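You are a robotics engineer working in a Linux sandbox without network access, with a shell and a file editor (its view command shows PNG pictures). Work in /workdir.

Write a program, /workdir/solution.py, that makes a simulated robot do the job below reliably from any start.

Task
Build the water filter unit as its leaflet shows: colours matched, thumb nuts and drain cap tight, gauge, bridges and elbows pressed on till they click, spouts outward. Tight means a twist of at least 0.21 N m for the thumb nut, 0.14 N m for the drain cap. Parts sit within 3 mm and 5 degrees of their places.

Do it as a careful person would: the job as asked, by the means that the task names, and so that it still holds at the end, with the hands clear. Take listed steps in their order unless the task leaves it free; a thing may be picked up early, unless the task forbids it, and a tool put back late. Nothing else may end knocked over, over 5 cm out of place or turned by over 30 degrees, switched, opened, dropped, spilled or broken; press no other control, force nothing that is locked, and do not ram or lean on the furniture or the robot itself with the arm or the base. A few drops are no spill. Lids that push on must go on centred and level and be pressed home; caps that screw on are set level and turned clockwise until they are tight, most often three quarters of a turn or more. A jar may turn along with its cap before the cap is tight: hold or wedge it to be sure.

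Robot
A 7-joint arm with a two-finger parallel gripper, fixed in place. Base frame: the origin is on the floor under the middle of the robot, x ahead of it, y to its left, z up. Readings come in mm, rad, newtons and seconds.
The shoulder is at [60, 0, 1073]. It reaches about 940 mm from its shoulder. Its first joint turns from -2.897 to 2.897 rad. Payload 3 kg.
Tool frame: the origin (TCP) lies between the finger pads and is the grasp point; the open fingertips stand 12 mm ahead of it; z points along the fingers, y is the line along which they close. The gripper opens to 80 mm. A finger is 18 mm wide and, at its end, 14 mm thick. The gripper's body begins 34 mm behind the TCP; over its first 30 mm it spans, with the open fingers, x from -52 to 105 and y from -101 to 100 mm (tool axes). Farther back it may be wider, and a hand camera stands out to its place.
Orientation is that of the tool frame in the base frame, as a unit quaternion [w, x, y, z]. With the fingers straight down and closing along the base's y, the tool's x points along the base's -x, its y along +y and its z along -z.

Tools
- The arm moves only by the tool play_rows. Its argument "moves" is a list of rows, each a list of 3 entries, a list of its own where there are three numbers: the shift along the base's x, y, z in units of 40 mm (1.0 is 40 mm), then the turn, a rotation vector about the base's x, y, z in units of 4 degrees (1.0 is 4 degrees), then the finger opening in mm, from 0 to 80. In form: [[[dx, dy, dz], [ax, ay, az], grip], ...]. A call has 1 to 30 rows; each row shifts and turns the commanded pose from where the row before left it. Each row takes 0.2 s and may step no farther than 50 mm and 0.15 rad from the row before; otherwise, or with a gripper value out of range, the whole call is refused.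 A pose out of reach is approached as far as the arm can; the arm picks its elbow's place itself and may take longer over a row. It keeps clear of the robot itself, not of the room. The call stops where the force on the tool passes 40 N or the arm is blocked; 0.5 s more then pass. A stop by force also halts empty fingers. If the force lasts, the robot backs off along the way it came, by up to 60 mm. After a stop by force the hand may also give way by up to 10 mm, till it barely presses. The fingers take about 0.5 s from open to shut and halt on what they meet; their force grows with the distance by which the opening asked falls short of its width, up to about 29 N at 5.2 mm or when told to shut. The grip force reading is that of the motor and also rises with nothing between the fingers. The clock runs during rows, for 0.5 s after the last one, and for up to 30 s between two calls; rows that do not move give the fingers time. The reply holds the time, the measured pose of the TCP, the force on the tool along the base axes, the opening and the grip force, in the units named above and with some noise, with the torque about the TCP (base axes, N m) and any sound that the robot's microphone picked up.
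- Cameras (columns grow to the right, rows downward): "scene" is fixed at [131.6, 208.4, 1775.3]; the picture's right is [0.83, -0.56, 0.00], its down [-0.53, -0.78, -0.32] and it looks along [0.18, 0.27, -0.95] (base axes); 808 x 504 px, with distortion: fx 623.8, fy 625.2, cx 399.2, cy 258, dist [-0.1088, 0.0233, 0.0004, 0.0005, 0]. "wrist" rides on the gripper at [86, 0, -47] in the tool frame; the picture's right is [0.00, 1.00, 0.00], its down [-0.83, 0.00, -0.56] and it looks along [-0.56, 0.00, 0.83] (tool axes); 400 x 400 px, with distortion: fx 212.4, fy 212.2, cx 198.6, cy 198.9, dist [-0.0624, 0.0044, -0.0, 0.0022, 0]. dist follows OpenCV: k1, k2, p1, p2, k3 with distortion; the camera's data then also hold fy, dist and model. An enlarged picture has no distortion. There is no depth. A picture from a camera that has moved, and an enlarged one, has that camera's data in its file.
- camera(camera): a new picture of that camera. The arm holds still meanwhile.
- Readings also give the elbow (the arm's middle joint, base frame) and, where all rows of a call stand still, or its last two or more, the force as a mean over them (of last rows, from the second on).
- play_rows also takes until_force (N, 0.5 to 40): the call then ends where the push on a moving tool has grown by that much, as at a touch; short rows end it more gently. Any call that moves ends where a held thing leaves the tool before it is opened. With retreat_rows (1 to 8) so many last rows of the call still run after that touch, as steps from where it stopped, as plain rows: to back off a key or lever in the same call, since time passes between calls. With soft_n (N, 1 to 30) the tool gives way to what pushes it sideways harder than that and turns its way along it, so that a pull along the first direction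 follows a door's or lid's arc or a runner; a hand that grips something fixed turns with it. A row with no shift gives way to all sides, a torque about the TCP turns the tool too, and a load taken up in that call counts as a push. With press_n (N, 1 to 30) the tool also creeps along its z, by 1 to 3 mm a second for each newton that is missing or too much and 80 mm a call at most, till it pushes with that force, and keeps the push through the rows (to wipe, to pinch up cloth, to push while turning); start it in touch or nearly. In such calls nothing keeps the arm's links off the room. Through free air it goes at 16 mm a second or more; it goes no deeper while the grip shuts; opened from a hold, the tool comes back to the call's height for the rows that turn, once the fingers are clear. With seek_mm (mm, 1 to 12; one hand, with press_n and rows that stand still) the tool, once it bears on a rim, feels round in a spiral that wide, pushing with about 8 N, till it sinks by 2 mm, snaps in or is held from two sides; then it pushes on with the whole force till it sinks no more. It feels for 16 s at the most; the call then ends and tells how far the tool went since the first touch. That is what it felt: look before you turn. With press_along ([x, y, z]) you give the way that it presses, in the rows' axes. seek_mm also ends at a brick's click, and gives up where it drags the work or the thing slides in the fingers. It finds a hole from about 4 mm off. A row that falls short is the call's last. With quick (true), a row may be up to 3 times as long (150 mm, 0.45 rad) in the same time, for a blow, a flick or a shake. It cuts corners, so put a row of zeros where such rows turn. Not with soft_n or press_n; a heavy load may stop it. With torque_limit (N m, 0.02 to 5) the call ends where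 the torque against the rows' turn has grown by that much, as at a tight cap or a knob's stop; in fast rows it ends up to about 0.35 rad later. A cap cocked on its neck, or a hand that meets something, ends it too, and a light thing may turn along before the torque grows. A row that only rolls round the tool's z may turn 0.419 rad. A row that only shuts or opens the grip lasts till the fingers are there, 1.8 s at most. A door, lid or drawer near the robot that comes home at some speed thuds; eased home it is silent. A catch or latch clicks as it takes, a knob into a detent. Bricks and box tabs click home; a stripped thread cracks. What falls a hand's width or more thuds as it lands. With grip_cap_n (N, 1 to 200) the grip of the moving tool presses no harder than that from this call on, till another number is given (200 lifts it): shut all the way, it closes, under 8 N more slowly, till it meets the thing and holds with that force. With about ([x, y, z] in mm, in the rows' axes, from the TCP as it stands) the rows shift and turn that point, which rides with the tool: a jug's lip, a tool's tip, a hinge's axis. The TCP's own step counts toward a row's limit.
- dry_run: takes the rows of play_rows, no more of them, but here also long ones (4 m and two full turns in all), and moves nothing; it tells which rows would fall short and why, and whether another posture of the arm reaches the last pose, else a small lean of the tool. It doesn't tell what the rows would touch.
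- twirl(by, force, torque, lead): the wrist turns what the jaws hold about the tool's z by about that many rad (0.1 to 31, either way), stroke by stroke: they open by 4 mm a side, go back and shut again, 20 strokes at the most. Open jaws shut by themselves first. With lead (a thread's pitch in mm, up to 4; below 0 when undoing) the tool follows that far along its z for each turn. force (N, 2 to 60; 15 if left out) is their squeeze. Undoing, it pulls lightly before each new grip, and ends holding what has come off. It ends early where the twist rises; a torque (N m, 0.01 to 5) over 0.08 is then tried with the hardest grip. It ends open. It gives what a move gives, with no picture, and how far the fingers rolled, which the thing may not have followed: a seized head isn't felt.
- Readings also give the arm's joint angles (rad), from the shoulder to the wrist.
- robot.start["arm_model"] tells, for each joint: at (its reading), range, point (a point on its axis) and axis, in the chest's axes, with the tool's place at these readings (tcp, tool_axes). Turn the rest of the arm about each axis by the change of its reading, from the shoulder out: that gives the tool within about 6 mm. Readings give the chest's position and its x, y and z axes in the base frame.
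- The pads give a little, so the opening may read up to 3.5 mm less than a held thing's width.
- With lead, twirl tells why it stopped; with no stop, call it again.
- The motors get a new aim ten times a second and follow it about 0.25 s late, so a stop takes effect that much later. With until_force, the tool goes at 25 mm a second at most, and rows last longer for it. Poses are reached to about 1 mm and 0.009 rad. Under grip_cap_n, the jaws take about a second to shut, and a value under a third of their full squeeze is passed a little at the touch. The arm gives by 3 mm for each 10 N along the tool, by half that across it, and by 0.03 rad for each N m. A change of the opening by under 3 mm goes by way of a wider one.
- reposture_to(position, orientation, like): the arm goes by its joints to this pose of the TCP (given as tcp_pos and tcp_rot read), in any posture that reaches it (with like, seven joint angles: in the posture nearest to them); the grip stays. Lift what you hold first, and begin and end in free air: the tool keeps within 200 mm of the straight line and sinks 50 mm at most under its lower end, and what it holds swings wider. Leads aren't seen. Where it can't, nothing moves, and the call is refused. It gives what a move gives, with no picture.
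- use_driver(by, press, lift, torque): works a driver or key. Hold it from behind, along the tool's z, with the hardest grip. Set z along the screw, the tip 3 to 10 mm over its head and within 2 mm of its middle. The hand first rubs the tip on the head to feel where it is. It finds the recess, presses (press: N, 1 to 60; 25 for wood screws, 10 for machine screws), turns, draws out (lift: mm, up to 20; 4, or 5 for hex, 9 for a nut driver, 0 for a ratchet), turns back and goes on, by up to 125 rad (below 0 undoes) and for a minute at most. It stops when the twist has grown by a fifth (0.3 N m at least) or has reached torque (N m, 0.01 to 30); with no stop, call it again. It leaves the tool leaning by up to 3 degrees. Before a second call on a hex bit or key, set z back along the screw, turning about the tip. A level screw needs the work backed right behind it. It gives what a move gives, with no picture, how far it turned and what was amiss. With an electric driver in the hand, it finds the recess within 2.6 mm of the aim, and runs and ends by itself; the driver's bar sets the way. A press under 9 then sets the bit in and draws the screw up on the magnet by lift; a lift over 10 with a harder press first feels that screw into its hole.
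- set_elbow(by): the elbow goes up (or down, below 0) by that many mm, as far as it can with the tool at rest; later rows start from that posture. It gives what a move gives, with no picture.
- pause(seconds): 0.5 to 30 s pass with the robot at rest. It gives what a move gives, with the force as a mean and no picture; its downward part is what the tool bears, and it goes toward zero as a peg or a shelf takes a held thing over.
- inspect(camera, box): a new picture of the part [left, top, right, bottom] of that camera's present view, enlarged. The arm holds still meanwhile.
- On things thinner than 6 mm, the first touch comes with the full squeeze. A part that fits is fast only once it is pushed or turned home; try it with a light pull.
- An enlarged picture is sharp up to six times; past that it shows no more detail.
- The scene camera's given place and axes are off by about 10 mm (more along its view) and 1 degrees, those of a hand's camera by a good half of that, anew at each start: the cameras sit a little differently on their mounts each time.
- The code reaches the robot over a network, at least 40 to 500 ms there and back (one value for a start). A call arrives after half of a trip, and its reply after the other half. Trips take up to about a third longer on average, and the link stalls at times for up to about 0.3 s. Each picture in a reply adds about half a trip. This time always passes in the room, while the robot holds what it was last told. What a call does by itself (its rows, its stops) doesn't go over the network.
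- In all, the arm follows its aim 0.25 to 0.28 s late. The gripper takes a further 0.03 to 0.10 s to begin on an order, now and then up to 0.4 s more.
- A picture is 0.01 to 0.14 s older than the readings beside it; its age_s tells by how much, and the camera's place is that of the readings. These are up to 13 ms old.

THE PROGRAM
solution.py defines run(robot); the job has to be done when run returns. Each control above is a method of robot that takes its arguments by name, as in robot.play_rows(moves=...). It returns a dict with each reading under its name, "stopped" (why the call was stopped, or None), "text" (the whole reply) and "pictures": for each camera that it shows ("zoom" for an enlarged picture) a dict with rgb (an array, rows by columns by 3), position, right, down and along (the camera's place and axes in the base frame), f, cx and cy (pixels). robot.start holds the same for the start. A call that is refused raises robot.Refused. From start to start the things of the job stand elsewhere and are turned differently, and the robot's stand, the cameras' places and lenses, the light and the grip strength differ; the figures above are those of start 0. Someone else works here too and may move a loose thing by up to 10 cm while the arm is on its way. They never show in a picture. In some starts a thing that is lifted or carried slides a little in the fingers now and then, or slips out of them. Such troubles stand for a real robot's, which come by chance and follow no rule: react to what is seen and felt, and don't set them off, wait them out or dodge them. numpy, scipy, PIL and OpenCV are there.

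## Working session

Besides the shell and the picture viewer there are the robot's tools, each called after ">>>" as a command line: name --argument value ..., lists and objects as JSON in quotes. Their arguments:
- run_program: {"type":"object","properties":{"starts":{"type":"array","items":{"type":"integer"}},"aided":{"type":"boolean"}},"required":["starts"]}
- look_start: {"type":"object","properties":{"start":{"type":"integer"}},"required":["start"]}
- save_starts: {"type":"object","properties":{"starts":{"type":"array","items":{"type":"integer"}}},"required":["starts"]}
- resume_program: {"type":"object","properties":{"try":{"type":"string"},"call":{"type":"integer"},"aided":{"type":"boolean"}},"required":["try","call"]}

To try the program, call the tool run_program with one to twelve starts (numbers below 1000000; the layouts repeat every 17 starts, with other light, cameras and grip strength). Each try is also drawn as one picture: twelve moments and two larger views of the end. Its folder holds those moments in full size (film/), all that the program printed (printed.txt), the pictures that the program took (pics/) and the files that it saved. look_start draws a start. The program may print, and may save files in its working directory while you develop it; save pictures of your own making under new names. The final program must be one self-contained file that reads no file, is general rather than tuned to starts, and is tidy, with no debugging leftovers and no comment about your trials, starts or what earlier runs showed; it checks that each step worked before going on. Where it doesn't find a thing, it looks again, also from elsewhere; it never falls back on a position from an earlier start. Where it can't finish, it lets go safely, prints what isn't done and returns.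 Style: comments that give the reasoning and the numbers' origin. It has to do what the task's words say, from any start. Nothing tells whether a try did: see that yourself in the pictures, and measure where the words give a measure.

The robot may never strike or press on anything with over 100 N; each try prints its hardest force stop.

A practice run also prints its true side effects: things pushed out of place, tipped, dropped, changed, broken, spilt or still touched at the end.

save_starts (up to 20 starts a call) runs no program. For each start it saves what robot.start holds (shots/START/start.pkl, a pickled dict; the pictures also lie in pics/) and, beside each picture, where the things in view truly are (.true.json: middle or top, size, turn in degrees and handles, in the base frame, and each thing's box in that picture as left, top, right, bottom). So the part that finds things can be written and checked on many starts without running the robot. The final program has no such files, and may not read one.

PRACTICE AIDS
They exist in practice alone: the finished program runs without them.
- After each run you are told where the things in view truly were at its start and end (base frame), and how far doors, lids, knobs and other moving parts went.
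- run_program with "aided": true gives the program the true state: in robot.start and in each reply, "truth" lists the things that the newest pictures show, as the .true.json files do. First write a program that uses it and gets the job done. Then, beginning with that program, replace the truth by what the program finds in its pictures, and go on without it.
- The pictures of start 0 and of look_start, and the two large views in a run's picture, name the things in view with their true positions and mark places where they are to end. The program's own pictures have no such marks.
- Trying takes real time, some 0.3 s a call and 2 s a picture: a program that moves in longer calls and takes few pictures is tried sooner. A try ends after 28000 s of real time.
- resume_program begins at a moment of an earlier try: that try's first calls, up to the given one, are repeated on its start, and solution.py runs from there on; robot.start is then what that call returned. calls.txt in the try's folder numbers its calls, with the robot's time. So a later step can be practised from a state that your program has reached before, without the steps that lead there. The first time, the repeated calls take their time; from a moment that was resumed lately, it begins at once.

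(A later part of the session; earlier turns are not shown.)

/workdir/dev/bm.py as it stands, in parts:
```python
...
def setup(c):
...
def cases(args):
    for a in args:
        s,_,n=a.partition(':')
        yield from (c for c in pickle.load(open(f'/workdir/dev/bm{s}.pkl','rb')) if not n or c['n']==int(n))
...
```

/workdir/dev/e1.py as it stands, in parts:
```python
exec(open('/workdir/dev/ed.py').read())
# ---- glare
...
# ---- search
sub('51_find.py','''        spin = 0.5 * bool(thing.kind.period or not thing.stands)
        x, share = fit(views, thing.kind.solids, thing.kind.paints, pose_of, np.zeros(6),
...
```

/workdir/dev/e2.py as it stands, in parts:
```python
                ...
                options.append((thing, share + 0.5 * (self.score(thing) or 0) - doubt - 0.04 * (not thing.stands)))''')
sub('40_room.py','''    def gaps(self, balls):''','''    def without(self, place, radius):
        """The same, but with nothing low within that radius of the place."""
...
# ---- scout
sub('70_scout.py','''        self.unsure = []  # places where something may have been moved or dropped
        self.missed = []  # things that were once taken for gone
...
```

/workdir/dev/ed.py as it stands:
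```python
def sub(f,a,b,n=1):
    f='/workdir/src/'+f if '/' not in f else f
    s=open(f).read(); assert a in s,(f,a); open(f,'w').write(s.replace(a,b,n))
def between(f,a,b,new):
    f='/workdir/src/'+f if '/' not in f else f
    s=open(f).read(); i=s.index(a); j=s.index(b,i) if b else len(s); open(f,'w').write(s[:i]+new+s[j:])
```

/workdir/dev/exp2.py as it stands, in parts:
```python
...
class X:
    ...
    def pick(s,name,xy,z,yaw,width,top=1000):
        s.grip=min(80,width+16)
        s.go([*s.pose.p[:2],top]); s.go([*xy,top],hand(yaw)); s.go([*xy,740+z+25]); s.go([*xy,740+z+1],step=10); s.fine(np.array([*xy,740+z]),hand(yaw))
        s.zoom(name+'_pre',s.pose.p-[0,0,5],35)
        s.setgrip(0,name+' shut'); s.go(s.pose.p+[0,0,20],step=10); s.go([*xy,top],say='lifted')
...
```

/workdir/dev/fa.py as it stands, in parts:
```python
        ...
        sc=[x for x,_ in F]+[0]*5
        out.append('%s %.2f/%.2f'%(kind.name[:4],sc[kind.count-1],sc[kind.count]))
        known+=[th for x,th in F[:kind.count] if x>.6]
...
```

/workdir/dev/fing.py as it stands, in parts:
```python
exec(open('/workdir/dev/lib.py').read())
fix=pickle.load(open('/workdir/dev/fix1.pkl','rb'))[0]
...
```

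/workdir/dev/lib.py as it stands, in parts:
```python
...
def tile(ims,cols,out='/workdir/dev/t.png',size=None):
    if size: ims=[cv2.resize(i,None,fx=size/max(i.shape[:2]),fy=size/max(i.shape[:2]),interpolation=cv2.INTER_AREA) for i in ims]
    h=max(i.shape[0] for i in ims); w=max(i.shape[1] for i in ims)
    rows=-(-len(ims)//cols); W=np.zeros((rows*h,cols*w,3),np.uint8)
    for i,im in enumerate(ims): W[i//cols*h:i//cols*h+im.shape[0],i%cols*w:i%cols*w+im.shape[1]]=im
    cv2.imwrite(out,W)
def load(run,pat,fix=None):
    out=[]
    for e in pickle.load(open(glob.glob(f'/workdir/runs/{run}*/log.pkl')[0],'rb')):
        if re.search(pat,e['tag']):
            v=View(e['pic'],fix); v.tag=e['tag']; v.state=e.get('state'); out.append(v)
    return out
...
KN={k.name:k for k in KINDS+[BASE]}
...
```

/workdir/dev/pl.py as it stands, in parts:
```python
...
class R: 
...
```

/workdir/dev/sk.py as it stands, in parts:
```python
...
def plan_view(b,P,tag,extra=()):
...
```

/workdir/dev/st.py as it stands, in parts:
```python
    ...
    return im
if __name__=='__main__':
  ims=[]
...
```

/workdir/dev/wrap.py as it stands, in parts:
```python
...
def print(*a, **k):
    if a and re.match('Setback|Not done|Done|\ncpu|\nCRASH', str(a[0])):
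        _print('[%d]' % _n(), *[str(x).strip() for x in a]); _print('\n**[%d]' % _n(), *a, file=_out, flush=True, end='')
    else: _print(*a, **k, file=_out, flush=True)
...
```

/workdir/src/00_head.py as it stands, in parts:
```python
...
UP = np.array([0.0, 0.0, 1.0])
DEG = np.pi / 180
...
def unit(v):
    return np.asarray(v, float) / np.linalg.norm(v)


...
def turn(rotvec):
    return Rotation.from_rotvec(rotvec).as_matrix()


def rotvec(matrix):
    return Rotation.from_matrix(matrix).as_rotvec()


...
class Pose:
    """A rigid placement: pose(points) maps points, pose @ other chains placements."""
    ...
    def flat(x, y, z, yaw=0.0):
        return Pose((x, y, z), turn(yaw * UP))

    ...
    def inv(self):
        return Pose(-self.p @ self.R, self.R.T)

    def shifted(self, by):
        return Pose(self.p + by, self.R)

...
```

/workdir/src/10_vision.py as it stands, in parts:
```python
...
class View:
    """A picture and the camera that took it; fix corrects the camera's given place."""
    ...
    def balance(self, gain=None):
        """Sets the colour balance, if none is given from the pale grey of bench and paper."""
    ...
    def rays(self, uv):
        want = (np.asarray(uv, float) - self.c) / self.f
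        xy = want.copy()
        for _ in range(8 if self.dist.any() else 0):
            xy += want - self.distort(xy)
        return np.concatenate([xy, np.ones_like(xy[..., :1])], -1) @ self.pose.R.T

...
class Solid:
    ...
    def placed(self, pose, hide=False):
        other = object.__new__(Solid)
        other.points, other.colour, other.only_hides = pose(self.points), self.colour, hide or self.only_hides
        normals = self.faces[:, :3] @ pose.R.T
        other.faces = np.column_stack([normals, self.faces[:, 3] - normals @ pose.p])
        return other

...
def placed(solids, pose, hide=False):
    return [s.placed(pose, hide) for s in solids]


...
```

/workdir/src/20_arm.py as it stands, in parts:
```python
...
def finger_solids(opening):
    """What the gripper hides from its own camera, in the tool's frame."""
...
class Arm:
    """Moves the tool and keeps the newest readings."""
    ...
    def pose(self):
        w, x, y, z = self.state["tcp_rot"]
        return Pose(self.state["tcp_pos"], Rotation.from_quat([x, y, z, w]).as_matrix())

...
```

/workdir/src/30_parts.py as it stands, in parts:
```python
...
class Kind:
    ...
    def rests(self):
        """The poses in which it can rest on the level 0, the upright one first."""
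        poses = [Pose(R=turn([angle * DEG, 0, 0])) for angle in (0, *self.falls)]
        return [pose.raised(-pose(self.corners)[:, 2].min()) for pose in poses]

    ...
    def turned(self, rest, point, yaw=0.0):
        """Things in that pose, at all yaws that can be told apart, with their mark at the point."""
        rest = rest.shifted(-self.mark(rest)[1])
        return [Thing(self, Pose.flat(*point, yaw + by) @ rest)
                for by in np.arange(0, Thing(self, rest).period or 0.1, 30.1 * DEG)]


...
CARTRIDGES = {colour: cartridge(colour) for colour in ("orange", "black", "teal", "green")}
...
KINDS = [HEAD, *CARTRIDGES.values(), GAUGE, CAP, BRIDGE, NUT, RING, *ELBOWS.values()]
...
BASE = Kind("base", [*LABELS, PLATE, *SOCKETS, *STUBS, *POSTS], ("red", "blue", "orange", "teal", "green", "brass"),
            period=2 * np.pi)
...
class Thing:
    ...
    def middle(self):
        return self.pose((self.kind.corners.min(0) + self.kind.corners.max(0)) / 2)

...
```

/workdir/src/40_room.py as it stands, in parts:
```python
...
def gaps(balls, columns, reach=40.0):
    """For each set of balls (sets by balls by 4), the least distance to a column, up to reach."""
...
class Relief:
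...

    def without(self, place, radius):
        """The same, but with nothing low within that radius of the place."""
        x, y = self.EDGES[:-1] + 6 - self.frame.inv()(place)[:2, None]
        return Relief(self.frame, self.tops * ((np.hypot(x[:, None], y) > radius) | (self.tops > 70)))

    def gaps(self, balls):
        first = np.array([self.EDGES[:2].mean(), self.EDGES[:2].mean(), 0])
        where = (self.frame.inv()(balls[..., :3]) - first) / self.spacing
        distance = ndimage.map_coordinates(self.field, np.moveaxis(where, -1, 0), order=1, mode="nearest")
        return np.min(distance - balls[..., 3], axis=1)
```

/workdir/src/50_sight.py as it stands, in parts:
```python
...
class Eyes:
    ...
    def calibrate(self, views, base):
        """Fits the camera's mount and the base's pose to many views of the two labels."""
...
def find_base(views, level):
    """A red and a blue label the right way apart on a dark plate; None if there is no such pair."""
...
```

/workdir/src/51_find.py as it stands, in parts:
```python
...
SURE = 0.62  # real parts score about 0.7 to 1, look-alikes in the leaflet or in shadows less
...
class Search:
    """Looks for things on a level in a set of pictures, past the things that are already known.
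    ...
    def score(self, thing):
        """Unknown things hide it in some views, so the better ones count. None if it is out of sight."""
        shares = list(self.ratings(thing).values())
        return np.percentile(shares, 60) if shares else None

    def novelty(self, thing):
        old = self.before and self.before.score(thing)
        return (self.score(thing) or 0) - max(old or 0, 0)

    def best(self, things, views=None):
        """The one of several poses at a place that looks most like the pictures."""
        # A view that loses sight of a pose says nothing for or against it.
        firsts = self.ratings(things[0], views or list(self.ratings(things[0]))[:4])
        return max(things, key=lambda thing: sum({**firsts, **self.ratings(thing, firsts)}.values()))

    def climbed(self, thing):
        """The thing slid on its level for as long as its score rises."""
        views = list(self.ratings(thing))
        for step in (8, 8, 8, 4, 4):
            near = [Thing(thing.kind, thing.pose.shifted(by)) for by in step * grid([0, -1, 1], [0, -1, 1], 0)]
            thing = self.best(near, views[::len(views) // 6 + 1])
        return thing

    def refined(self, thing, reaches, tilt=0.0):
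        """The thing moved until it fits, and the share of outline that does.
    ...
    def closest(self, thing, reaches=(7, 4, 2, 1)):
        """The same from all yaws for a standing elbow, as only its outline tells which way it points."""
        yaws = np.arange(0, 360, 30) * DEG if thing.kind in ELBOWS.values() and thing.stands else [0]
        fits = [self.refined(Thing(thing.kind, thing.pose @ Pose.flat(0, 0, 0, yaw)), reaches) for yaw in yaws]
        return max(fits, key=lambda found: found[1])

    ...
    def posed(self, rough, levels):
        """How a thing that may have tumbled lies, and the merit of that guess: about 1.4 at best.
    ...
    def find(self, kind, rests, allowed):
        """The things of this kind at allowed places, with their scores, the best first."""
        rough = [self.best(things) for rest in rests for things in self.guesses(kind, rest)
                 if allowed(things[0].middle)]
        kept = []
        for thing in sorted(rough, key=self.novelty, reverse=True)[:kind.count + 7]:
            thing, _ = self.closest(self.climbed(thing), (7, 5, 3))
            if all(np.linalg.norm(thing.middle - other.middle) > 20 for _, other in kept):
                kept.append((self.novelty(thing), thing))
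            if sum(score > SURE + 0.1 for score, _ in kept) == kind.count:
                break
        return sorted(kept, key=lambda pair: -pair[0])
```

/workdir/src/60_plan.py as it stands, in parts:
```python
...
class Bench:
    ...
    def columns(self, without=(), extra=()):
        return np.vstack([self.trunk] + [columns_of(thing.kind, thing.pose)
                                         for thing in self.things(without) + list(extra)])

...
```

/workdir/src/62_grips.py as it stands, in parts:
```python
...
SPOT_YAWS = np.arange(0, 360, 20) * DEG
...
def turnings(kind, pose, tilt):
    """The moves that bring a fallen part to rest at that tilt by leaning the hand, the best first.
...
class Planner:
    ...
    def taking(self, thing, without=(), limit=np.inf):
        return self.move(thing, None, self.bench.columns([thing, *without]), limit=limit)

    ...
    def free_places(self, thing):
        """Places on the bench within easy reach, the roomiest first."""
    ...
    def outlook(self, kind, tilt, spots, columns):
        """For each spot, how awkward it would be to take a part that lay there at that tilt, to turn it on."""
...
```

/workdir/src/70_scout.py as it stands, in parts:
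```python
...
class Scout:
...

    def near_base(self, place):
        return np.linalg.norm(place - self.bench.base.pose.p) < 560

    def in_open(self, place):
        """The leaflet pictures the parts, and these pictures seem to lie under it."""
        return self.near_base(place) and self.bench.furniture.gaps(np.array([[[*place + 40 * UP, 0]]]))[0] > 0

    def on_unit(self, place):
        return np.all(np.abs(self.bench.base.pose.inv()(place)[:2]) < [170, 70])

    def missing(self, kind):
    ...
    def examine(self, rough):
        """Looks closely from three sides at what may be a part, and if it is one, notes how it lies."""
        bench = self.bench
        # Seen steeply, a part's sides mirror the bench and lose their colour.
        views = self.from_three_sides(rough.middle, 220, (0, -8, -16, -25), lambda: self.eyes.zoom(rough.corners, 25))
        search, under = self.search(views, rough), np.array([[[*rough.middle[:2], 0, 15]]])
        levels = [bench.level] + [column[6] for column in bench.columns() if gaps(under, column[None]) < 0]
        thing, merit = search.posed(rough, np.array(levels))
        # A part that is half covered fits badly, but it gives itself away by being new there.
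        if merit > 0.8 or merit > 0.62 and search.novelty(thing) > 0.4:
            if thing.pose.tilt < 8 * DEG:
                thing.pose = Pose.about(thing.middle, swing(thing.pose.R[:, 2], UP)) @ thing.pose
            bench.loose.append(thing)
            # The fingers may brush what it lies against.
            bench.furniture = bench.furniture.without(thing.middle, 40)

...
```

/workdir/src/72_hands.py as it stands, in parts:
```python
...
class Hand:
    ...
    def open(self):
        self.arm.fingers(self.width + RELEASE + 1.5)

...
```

View /workdir/runs/033_start23/film.png

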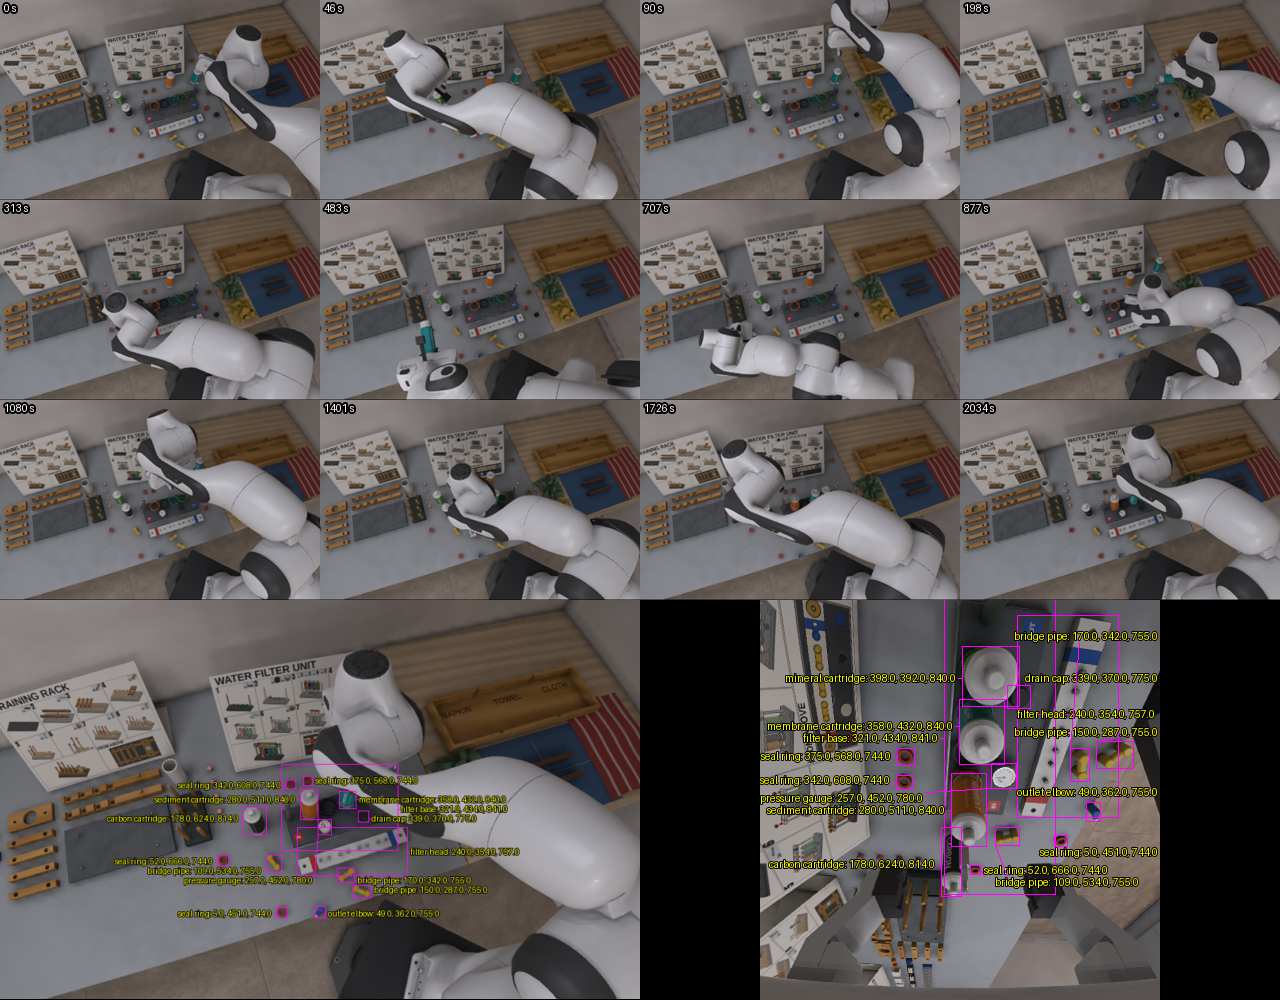

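```bash
cd /workdir; cat runs/033_start23/pics/013_zoom.json | head -c 900; echo; cat > dev/pp.py <<'EOF'
# pp.py run a b [step]: tiles the saved pictures of a try
exec(open('/workdir/dev/lib.py').read())
run,a,b=sys.argv[1],int(sys.argv[2]),int(sys.argv[3]); ims=[]
for f in sorted(glob.glob(f'/workdir/runs/{run}/pics/*.png'),key=lambda f:int(f.split('/')[-1].split('_')[0])):
    n=int(f.split('/')[-1].split('_')[0])
    if a<=n<=b and (len(sys.argv)<5 or sys.argv[4] in f):
        im=cv2.resize(cv2.imread(f),(150,150),interpolation=cv2.INTER_AREA); cv2.putText(im,str(n),(2,12),0,.45,(0,255,255),1); ims.append(im)
print(len(ims)); tile(ims,12)
EOF
python3 dev/pp.py 033_start23 100 1300 zoom
```

```text
{"position": [141.5, 450.1, 1116.4], "right": [0.252, 0.9678, 0.0015], "down": [0.8836, -0.2308, 0.4073], "along": [0.3945, -0.1014, -0.9133], "f": 1211.0, "cx": -40.2, "cy": 582.2, "age_s": 0.105}
127
```

View /workdir/dev/t.png

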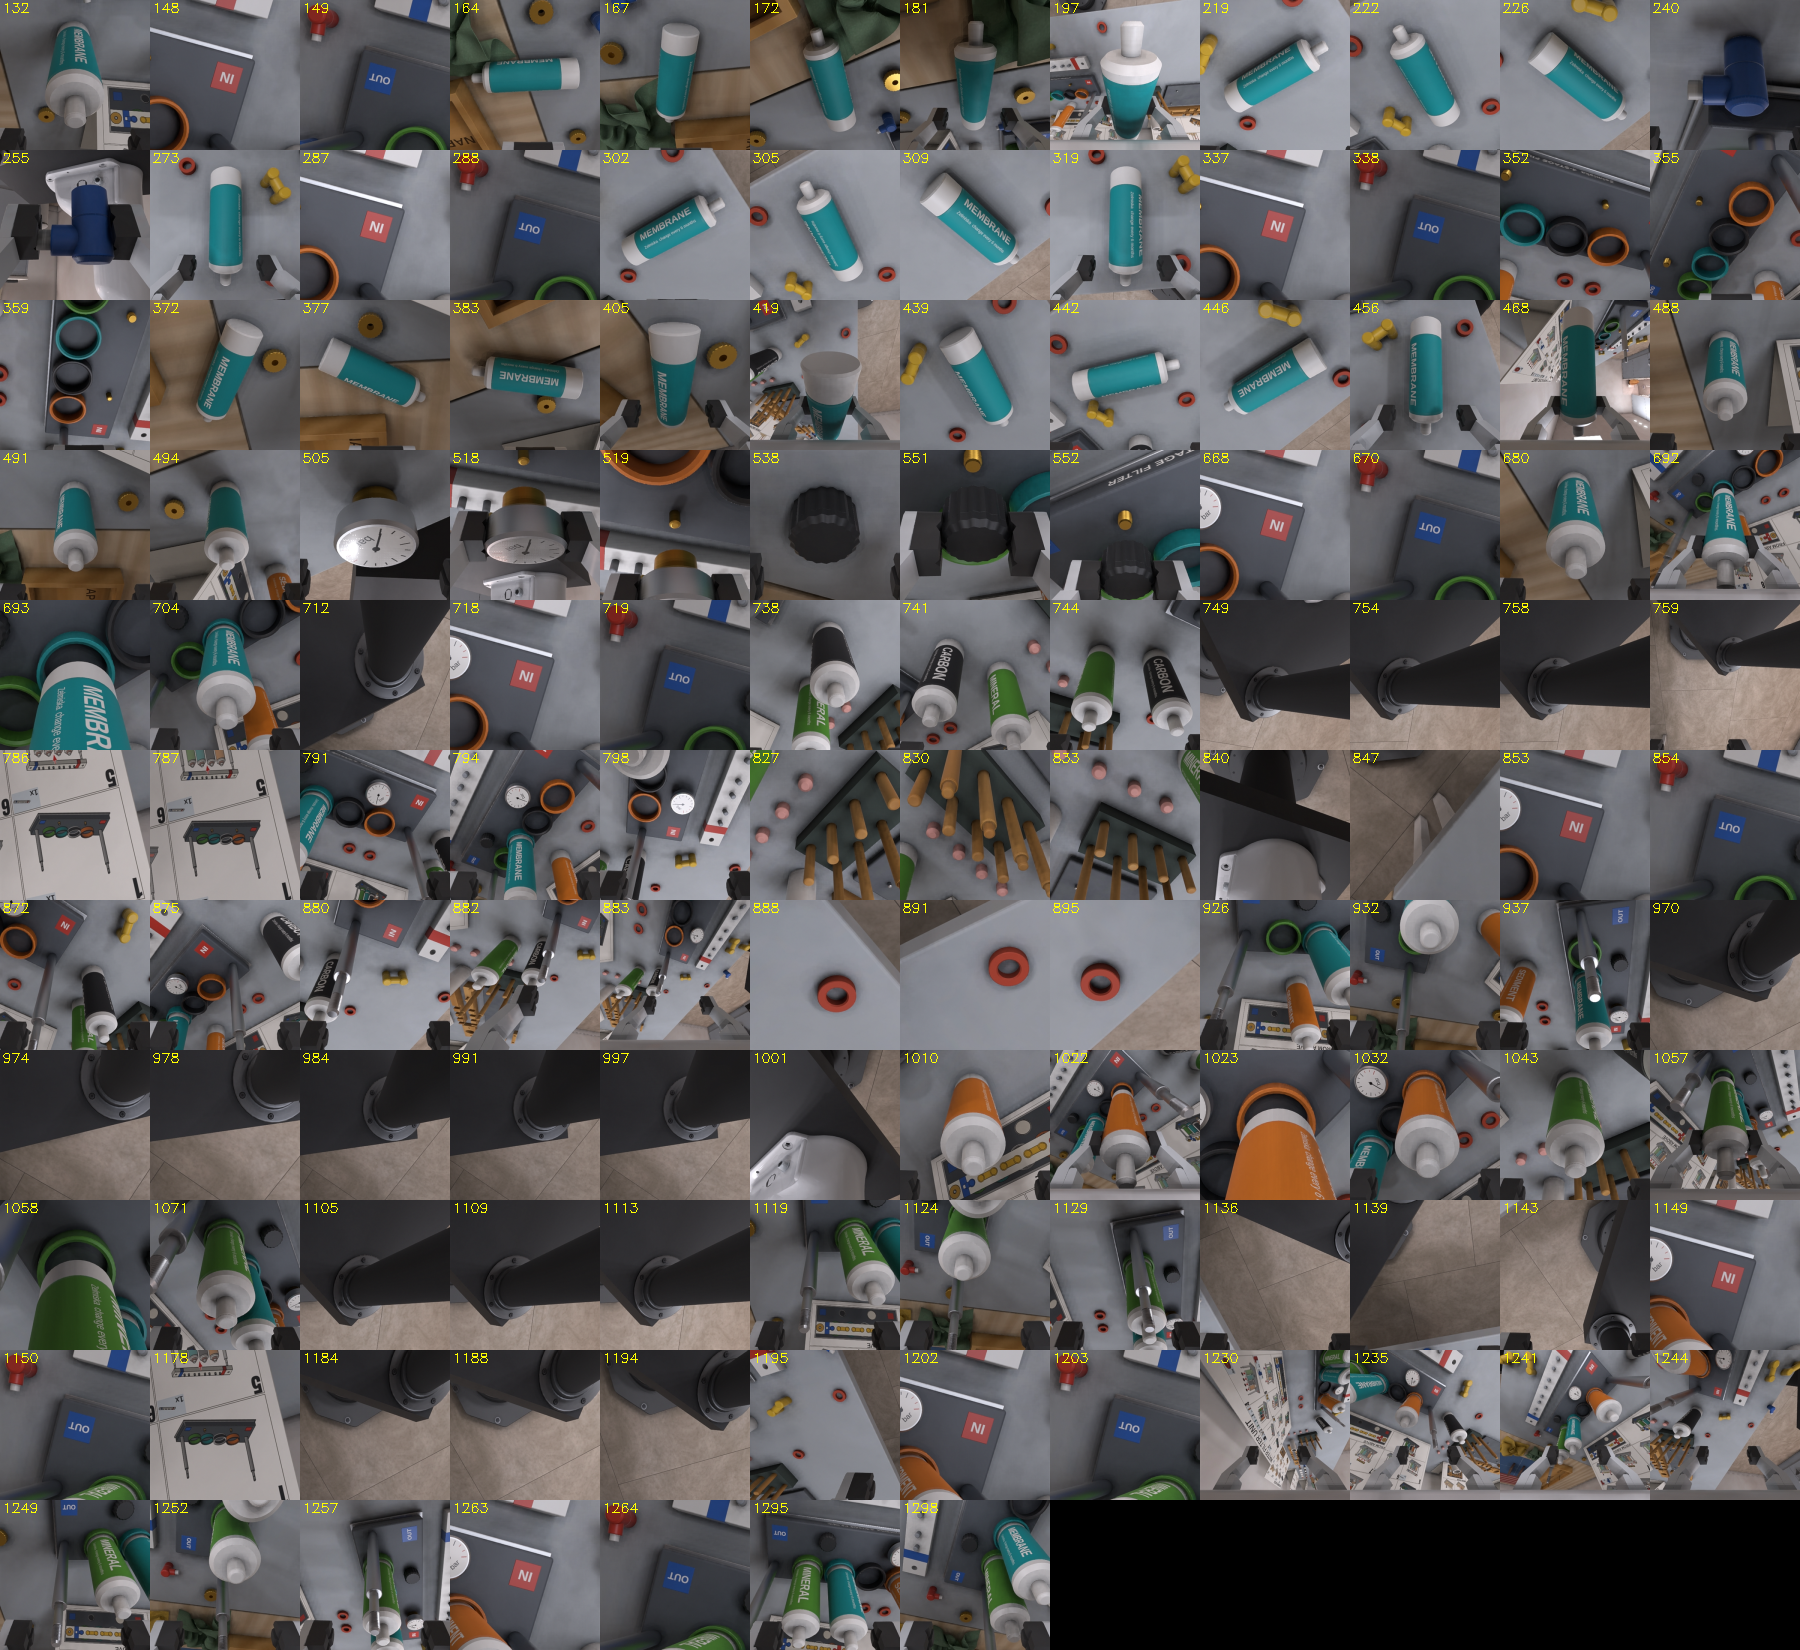

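```bash
cd /workdir; cat dev/x_stop.py; echo ----; cat dev/fd.py; echo ---; ls -la runs/*/log.pkl | awk '{print $9, int($5/1e6)}' | tr '\n' ' '; df -h /workdir | tail -1; python3 - <<'EOF'
exec(open('/workdir/dev/pl.py').read().split("if __name__")[0])
for s in range(17):
    D=pickle.load(open(f'/workdir/dev/lay{s}.pkl','rb')); arm=Arm(R(D['start'])); K=[Thing(KN[n],Pose(p,Rm)) for n,p,Rm in D['things']]; Bi=K[0].pose.inv()
    P=np.array([Bi(t.pose.p) for t in K]); print(s,Bi(arm.chain.shoulder).round(),P.min(0).round()[:2],P.max(0).round()[:2],'nearest',min(np.linalg.norm((t.pose.p-arm.chain.shoulder)[:2]) for t in K).round())
EOF
```

```text
_work = Job.advance
def _work2(job):
    if len(DEV['marks']) >= STOP: job.patience = 0; return
    _work(job)
Job.advance = _work2
STOP = 5
----
exec(open('/workdir/dev/lib.py').read())
import time
for s in map(int,sys.argv[1:]):
    run=runof(s); L=getlog(run); cal=L['survey']; B=Pose(*cal['base'])
    V=shots(L,'survey',cal); t=time.time()
    T={}
    for c in L['calls']:
        for x in c[2].get('truth') or []: T[(x['name'],tuple(np.round(np.array(x['centre'])/5)))]=x
    T=list(T.values())
    known=[Thing(BASE,B)]; out=[]
    for kind in KINDS:
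        F=Search(V,known,B.p[2]).find(kind,kind.rests[:1],lambda p:np.linalg.norm(p-B.p)<560)
        o=[]
        for n,(sc,th) in enumerate(F[:kind.count+1]):
            c=th.middle
            x=min(T,key=lambda x:np.linalg.norm(np.array(x['centre'][:2])-c[:2])); e=np.linalg.norm(np.array(x['centre'][:2])-c[:2])
            ok=e<9 and x['name'].split()[-1] in (kind.name.split()[-1],'pipe')
            dy=wrap(th.pose.yaw-x['yaw']*DEG-np.pi*(kind.name=='red elbow'),kind.period)/DEG if kind.period else 0
            if n<kind.count and (not ok or sc<.68 or e>3.5 or abs(dy)>5) or n==kind.count and sc>.55:
                o.append(('|' if n==kind.count else '')+'%.2f'%sc+('(%.1f,%d°)'%(e,dy) if ok else '[%d,%d]'%tuple(B.inv()(th.pose.p)[:2])))
        if o or len(F)<kind.count: out.append(kind.name+' '+' '.join(o)+' FEW'*(len(F)<kind.count))
        known+=[th for sc,th in F[:kind.count] if sc>SURE]
    print(s,'%.0fs'%(time.time()-t),*out,sep='; ',flush=True)
---
runs/003_start0/log.pkl 3 runs/004_start0/log.pkl 25 runs/005_start0/log.pkl 39 runs/006_start0/log.pkl 14 runs/007_start0/log.pkl 0 runs/009_start0/log.pkl 3 runs/010_start0/log.pkl 7 runs/011_start0/log.pkl 12 runs/012_start0/log.pkl 11 runs/016_start2/log.pkl 6 runs/016_start8/log.pkl 7 runs/017_start0/log.pkl 8 runs/017_start1/log.pkl 7 runs/017_start2/log.pkl 7 runs/017_start3/log.pkl 7 runs/017_start4/log.pkl 7 runs/017_start5/log.pkl 7 runs/018_start10/log.pkl 9 runs/018_start11/log.pkl 9 runs/018_start12/log.pkl 8 runs/018_start13/log.pkl 8 runs/018_start14/log.pkl 9 runs/018_start15/log.pkl 9 runs/018_start16/log.pkl 9 runs/018_start6/log.pkl 9 runs/018_start7/log.pkl 9 runs/018_start8/log.pkl 9 runs/018_start9/log.pkl 8 runs/019_start3/log.pkl 9 runs/021_start3/log.pkl 2 runs/022_start3/log.pkl 3 runs/023_start1/log.pkl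 39 runs/023_start14/log.pkl 25 runs/023_start3/log.pkl 40 runs/024_start0/log.pkl 33 runs/024_start2/log.pkl 37 runs/024_start5/log.pkl 27 runs/024_start7/log.pkl 25 runs/024_start8/log.pkl 22 runs/025_start9/log.pkl 12 runs/026_start2/log.pkl 17 runs/026_start6/log.pkl 17 runs/026_start7/log.pkl 16 runs/027_start8/log.pkl 17 runs/029_start12/log.pkl 40 runs/030_start1/log.pkl 32 runs/030_start11/log.pkl 33 runs/030_start13/log.pkl 24 runs/030_start14/log.pkl 34 runs/030_start6/log.pkl 26 runs/031_start10/log.pkl 35 /dev/vda        252G  2.7G   79G   4% /
0 [  89. -552.  334.] [-377. -227.] [268. 244.] nearest 349.0
1 [ -49. -543.  334.] [-317. -206.] [228. 234.] nearest 359.0
2 [-171. -547.  333.] [-305. -209.] [266. 235.] nearest 343.0
3 [ -26. -643.  333.] [-296. -215.] [268. 152.] nearest 428.0
4 [-116. -581.  334.] [-335. -221.] [293. 143.] nearest 373.0
5 [-251. -611.  333.] [-331. -224.] [266. 188.] nearest 449.0
6 [ 121. -493.  333.] [-352. -226.] [258. 260.] nearest 282.0
7 [  90. -541.  333.] [-334. -200.] [280. 233.] nearest 345.0
8 [-217. -581.  333.] [-331. -208.] [277. 166.] nearest 373.0
9 [-128. -643.  333.] [-337. -225.] [255. 150.] nearest 427.0
10 [-206. -538.  333.] [-311. -212.] [231. 253.] nearest 359.0
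11 [ 158. -536.  333.] [-326. -222.] [249. 162.] nearest 316.0
12 [-165. -633.  333.] [-299. -230.] [271. 133.] nearest 439.0
13 [ 125. -592.  333.] [-338. -213.] [286. 140.] nearest 412.0
14 [-168. -535.  333.] [-287. -211.] [256. 190.] nearest 355.0
15 [-167. -628.  333.] [-307. -213.] [283. 126.] nearest 427.0
16 [-180. -642.  333.] [-263. -204.] [285. 186.] nearest 441.0
```

```bash
cd /workdir; export OMP_NUM_THREADS=1; cat > dev/fp.py <<'EOF'
# rebuilds views from a try's saved pictures
exec(open('/workdir/dev/lib.py').read())
import os,time
MOUNT=Pose([86,0,-47],turn(rotvec(np.array([[0,1,0],[-.829,0,-.559],[-.559,0,.829]]).T)))
def pics(run,a,b,kind,fix=None,gain=None):
    out=[]
    for f in sorted(glob.glob(f'/workdir/runs/{run}/pics/*_{kind}.png'),key=lambda f:int(f.split('/')[-1].split('_')[0])):
        n=int(f.split('/')[-1].split('_')[0])
        if a<=n<=b:
            v=View({**json.load(open(f[:-3]+'json')),'rgb':cv2.imread(f)[...,::-1]},fix); v.tool=v.given@MOUNT.inv(); v.i=n
            v.hiders=placed(finger_solids(80),v.tool,hide=True); v.balance(gain); out.append(v)
    return out
def calib(run):
    v=pics(run,1,60,'wrist')[0]; base=find_base([v],740.); e=object.__new__(Eyes); e.mount=Pose(MOUNT.p,MOUNT.R)
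    Z=pics(run,1,50,'zoom',None,v.gain)[:12]; B=e.calibrate(Z,base); return B,e.fix,v.gain,Z[-1].i
if __name__=='__main__':
    run=sys.argv[1]; B,fix,gain,n=calib(run); V=pics(run,n,130,'wrist',fix,gain)[:24]; print(len(V),[v.i for v in V]); known=[Thing(BASE,B)]; Bi=B.inv()
    for kind in KINDS:
        S=Search(V,known,B.p[2]); kind.count+=2; F=S.find(kind,kind.rests[:1],lambda p:np.linalg.norm(p-B.p)<560); kind.count-=2
        print(kind.name,*['%s %.2f/%.2f'%(Bi(t.middle)[:2].round(),sc,S.refined(t,(4,3))[1]) for sc,t in F[:kind.count+2]],flush=True)
        known+=[t for sc,t in F[:kind.count] if sc>SURE]
EOF
time python3 dev/fp.py 033_start23
```

```text
24 [39, 42, 46, 50, 53, 57, 61, 64, 68, 72, 75, 79, 84, 87, 91, 94, 98, 101, 105, 108, 112, 115, 119, 122]
head [   1. -115.] 0.72/0.92 [  9. 159.] 0.00/0.17
orange cartridge [ 44. 142.] 0.89/0.83 [-402.  130.] 0.28/0.44 [-408.   62.] 0.16/0.38
black cartridge [-235.   33.] 0.91/0.85 [-145. -513.] 0.81/0.60 [-134.  236.] 0.33/0.39
teal cartridge [198. 118.] 0.88/0.82
green cartridge [-264.  117.] 0.86/0.80
gauge [ 106. -211.] 0.97/0.79 [ 122. -426.] 0.53/0.24 [-123. -536.] 0.50/0.29
drain cap [ 245. -126.] 0.94/0.94 [-382.   53.] 0.50/0.73 [ 64. 218.] 0.44/0.49
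bridge [ -42. -172.] 0.84/0.87 [ -18. -226.] 0.83/0.88 [-221.  -80.] 0.80/0.92 [234. 249.] 0.40/0.37 [244.   7.] 0.36/0.35
thumb nut [257.  18.] 0.88/0.83 [247. 260.] 0.87/0.93 [406. 170.] 0.25/0.38 [403. 215.] 0.24/0.39
seal ring [-57. 132.] 0.91/0.92 [-107.  137.] 0.91/0.93 [-234. -211.] 0.74/0.93 [-352.  -27.] 0.73/0.92 [206. -68.] 0.40/0.71 [-31. 222.] -0.00/0.51
red elbow [200. -68.] 0.92/0.83 [-24. 213.] 0.38/0.56 [-19. 246.] 0.03/0.57
blue elbow [187.  55.] 0.92/0.91 [129. 195.] 0.26/0.57 [492.  25.] 0.17/0.35
real	0m31.731s
user	0m31.462s
sys	0m0.431s
```

```bash
cd /workdir; export OMP_NUM_THREADS=1; cat > dev/q11.py <<'EOF'
exec(open('/workdir/dev/fp.py').read().split("\nif __name__")[0])
run='033_start23'; B,fix,gain,n=calib(run); Bi=B.inv(); kind=CARTRIDGES['black']
for a,b in ((738,744),(749,758),(791,798),(827,833),(872,880),(970,978),(1105,1113)):
    V=pics(run,a,b,'zoom',fix,gain); A=[np.eye(3)-np.outer(r,r) for v in V for r in [unit(v.rays(v.size/2))]]
    mid=np.linalg.lstsq(np.vstack(A),np.concatenate([m@v.pose.p for m,v in zip(A,V)]),rcond=None)[0]
    rest=kind.rests[0 if abs(Bi(mid)[2]-85)<28 else 1]; S=Search(V,[Thing(BASE,B)],B.p[2],kind.paints)
    rough=S.best([Thing(kind,t.pose.shifted(mid-t.middle)) for t in kind.turned(rest,mid)])
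    t,m=S.posed(rough,np.array([B.p[2]])); print(a,Bi(mid).round(),'->',Bi(t.middle).round(),'t%.0f m%.2f sc%.2f share%.2f'%(t.pose.tilt/DEG,m,S.score(t) or 0,S.refined(t,(2,1))[1]),flush=True)
EOF
python3 dev/q11.py; python3 dev/pp.py 033_start23 700 860
```

```text
738 [-253.   74.   39.] -> [-220.   66.   22.] t90 m0.20 sc0.15 share0.14
749 [-174. -403.  270.] -> [-160. -415.   74.] t180 m0.18 sc0.02 share0.24
791 [-57. -20. 113.] -> [-58. -17.  74.] t0 m0.20 sc0.00 share0.20
827 [-380.  146.   13.] -> [-375.  138.   22.] t90 m0.29 sc0.31 share0.16
872 [-163.  -14.  114.] -> [-155.  -25.   74.] t0 m0.13 sc0.00 share0.14
970 [-148. -465.   61.] -> [-162. -485.   74.] t0 m0.35 sc0.11 share0.34
1105 [-159. -476.  155.] -> [-184. -386.   74.] t0 m0.50 sc0.00 share0.50
49
```

View /workdir/dev/t.png

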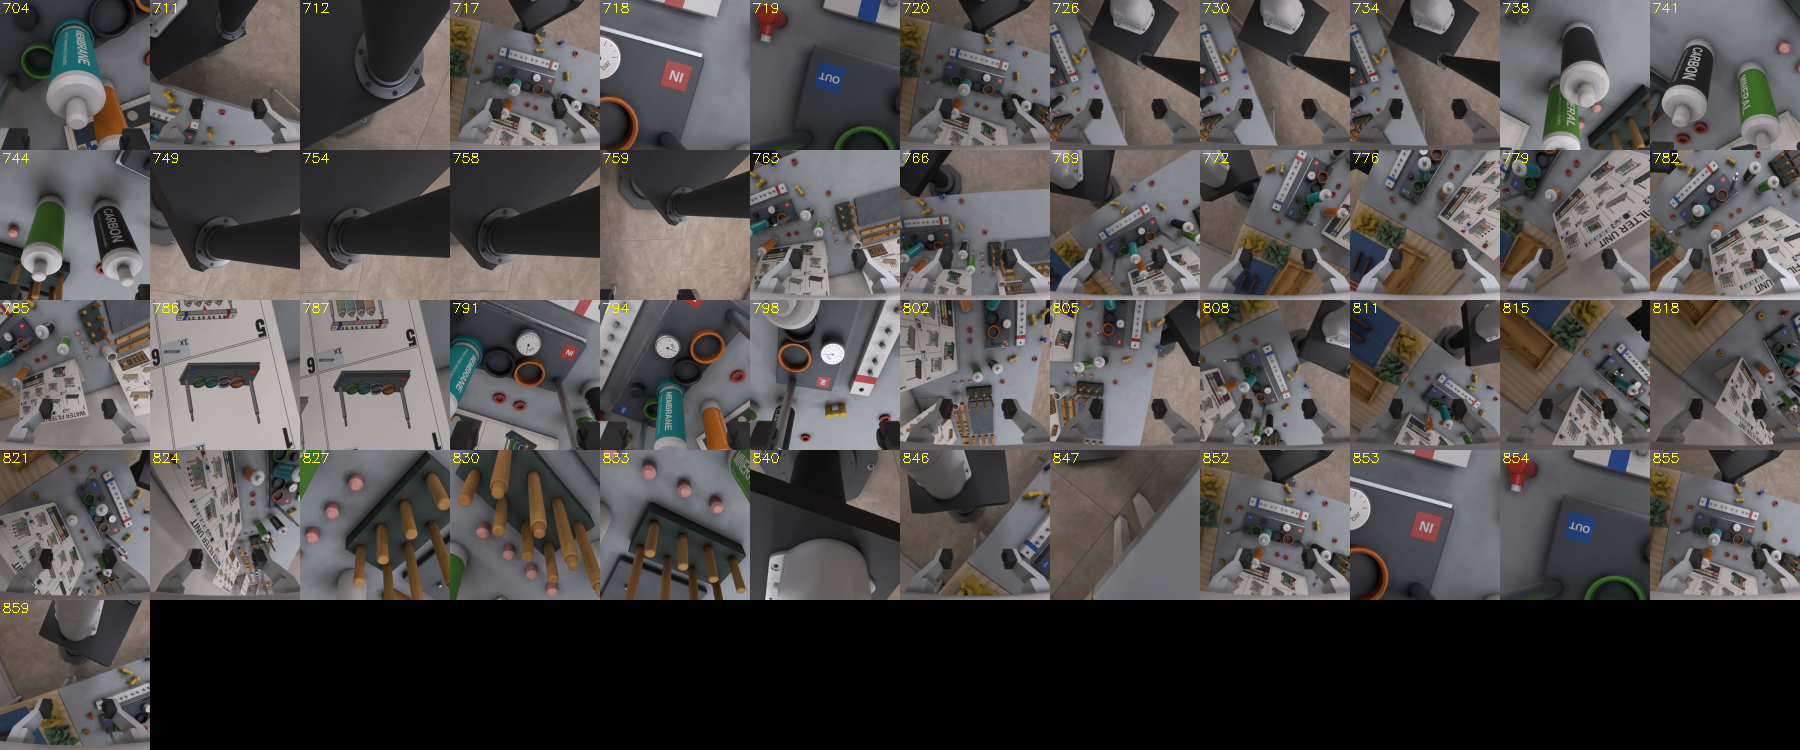

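```bash
cd /workdir; export OMP_NUM_THREADS=1; cat dev/a.txt dev/b.txt > dev/bm_v7.txt; cat > dev/e13.py <<'EOF'
exec(open('/workdir/dev/ed.py').read())
sub('51_find.py','''            thing, _ = self.closest(self.climbed(thing), (7, 5, 3))
            if all(np.linalg.norm(thing.middle - other.middle) > 20 for _, other in kept):
                kept.append((self.novelty(thing), thing))
''','''            thing, share = self.closest(self.climbed(thing), (7, 5, 3))
            # The right paint in the wrong outline is no part.
            if all(np.linalg.norm(thing.middle - other.middle) > 20 for _, other in kept):
                kept.append((min(self.novelty(thing), share + 0.1), thing))
''')
between('70_scout.py','    def near_base(','    def on_unit(','''    def near_base(self, place):
        """The kit is laid out round its base; farther in front, the robot's own stand would pass for black parts."""
        return np.all(np.abs(self.bench.base.pose.inv()(place)[:2]) < [520, 340])

    def in_open(self, middle):
        """The leaflet pictures the parts, and these pictures seem to lie under it."""
        over = middle + (middle[2] - self.bench.level + 30) * UP
        return self.near_base(middle) and self.bench.furniture.gaps(np.array([[[*over, 0]]]))[0] > 0

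''')
sub('70_scout.py','''            # The fingers may brush what it lies against.
            bench.furniture = bench.furniture.without(thing.middle, 40)''','''            # It may have been taken for furniture, and the fingers may brush what it lies against.
            bench.furniture = bench.furniture.without(thing.middle, 40, max(70, thing.top - bench.level + 25))''')
sub('40_room.py','''    def without(self, place, radius):
        """The same, but with nothing low within that radius of the place."""''','''    def without(self, place, radius, height):
        """The same, but with nothing up to that height within that radius of the place."""''')
sub('40_room.py','(self.tops > 70)','(self.tops > height)')
EOF
python3 dev/e13.py
cat > dev/q12.py <<'EOF'
exec(open('/workdir/dev/bm.py').read().split("\nif __name__")[0])
exec('def plan_view'+open('/workdir/dev/sk.py').read().split('def plan_view')[1].split('CASES=')[0])
ims=[]
for c in cases(sys.argv[1:]):
    b,P,steps=setup(c); Bi=b.base.pose.inv(); t=b.loose[-1]; cols=b.columns([t])
    spots=list(itertools.islice(P.free_places(t),12)); S=[Pose.flat(*p,y) for p in spots for y in SPOT_YAWS]
    print(c['s'],c['n'],t.kind.name,Bi(t.middle).round(),'take %.1f'%P.taking(t).cost,'alone %.1f'%P.taking(t,b.loose).cost,'spots',len(spots),*([] if t.stands else ['picks',[sum(P.pick(t,m.grip,cols).cost<np.inf for m in turnings(t.kind,t.pose,a)) for a in (0,np.pi/2,np.pi)],'outlook',[round(P.outlook(t.kind,a,S,cols).min(),1) for a in (np.pi/2,np.pi)[:1+(180 in t.kind.falls)]]]),flush=True)
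    ims.append(plan_view(b,P,'%d:%d'%(c['s'],c['n']),[(t.middle+[60,60,0],t.middle+[12,12,0])]))
tile(ims,3)
EOF
python3 dev/q12.py 2:5 2:6 15:2 10:7 11:2 10:5 9:14 14:2 0:0 0:1 10:3 8:6
```

```text
2 5 gauge [205. 167.  14.] take 1.2 alone 1.2 spots 11 picks [0, np.int64(456), np.int64(1030)] outlook [np.float64(0.9), np.float64(1.7)]
2 6 drain cap [ 3. 77.  9.] take 1.0 alone 1.0 spots 10 picks [0, np.int64(104), np.int64(584)] outlook [np.float64(0.9), np.float64(1.6)]
15 2 thumb nut [231.  26.   8.] take 0.3 alone 0.3 spots 4 picks [0, np.int64(470), np.int64(1624)] outlook [np.float64(0.9), np.float64(2.4)]
10 7 gauge [192. -87.  14.] take 0.1 alone 0.1 spots 9 picks [0, np.int64(350), np.int64(1694)] outlook [np.float64(0.6), np.float64(2.2)]
11 2 bridge [ 213. -101.    8.] take 0.3 alone 0.0 spots 12 picks [np.int64(8), np.int64(894), np.int64(67)] outlook [np.float64(1.2), np.float64(2.4)]
10 5 bridge [-327.    3.   15.] take 0.1 alone 0.0 spots 9 picks [0, np.int64(16), np.int64(840)] outlook [np.float64(1.1), np.float64(2.1)]
9 14 seal ring [ 98. -81.  14.] take inf alone 0.4 spots 12 picks [0, 0, 0] outlook [np.float64(0.6)]
14 2 blue elbow [180. -42.  15.] take inf alone inf spots 10
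0 0 bridge [75. 89. 15.] take 0.5 alone 0.3 spots 12 picks [0, np.int64(4), np.int64(364)] outlook [np.float64(0.9), np.float64(1.9)]
0 1 bridge [-56.  99.  15.] take 0.6 alone 0.6 spots 12 picks [0, np.int64(4), np.int64(634)] outlook [np.float64(0.9), np.float64(1.9)]
10 3 orange cartridge [-262.  117.   22.] take 0.0 alone 0.0 spots 12 picks [0, np.int64(273), 0] outlook [np.float64(inf)]
8 6 drain cap [146. 136.   9.] take 1.0 alone 1.0 spots 10 picks [0, np.int64(48), np.int64(144)] outlook [np.float64(1.0), np.float64(2.3)]
```

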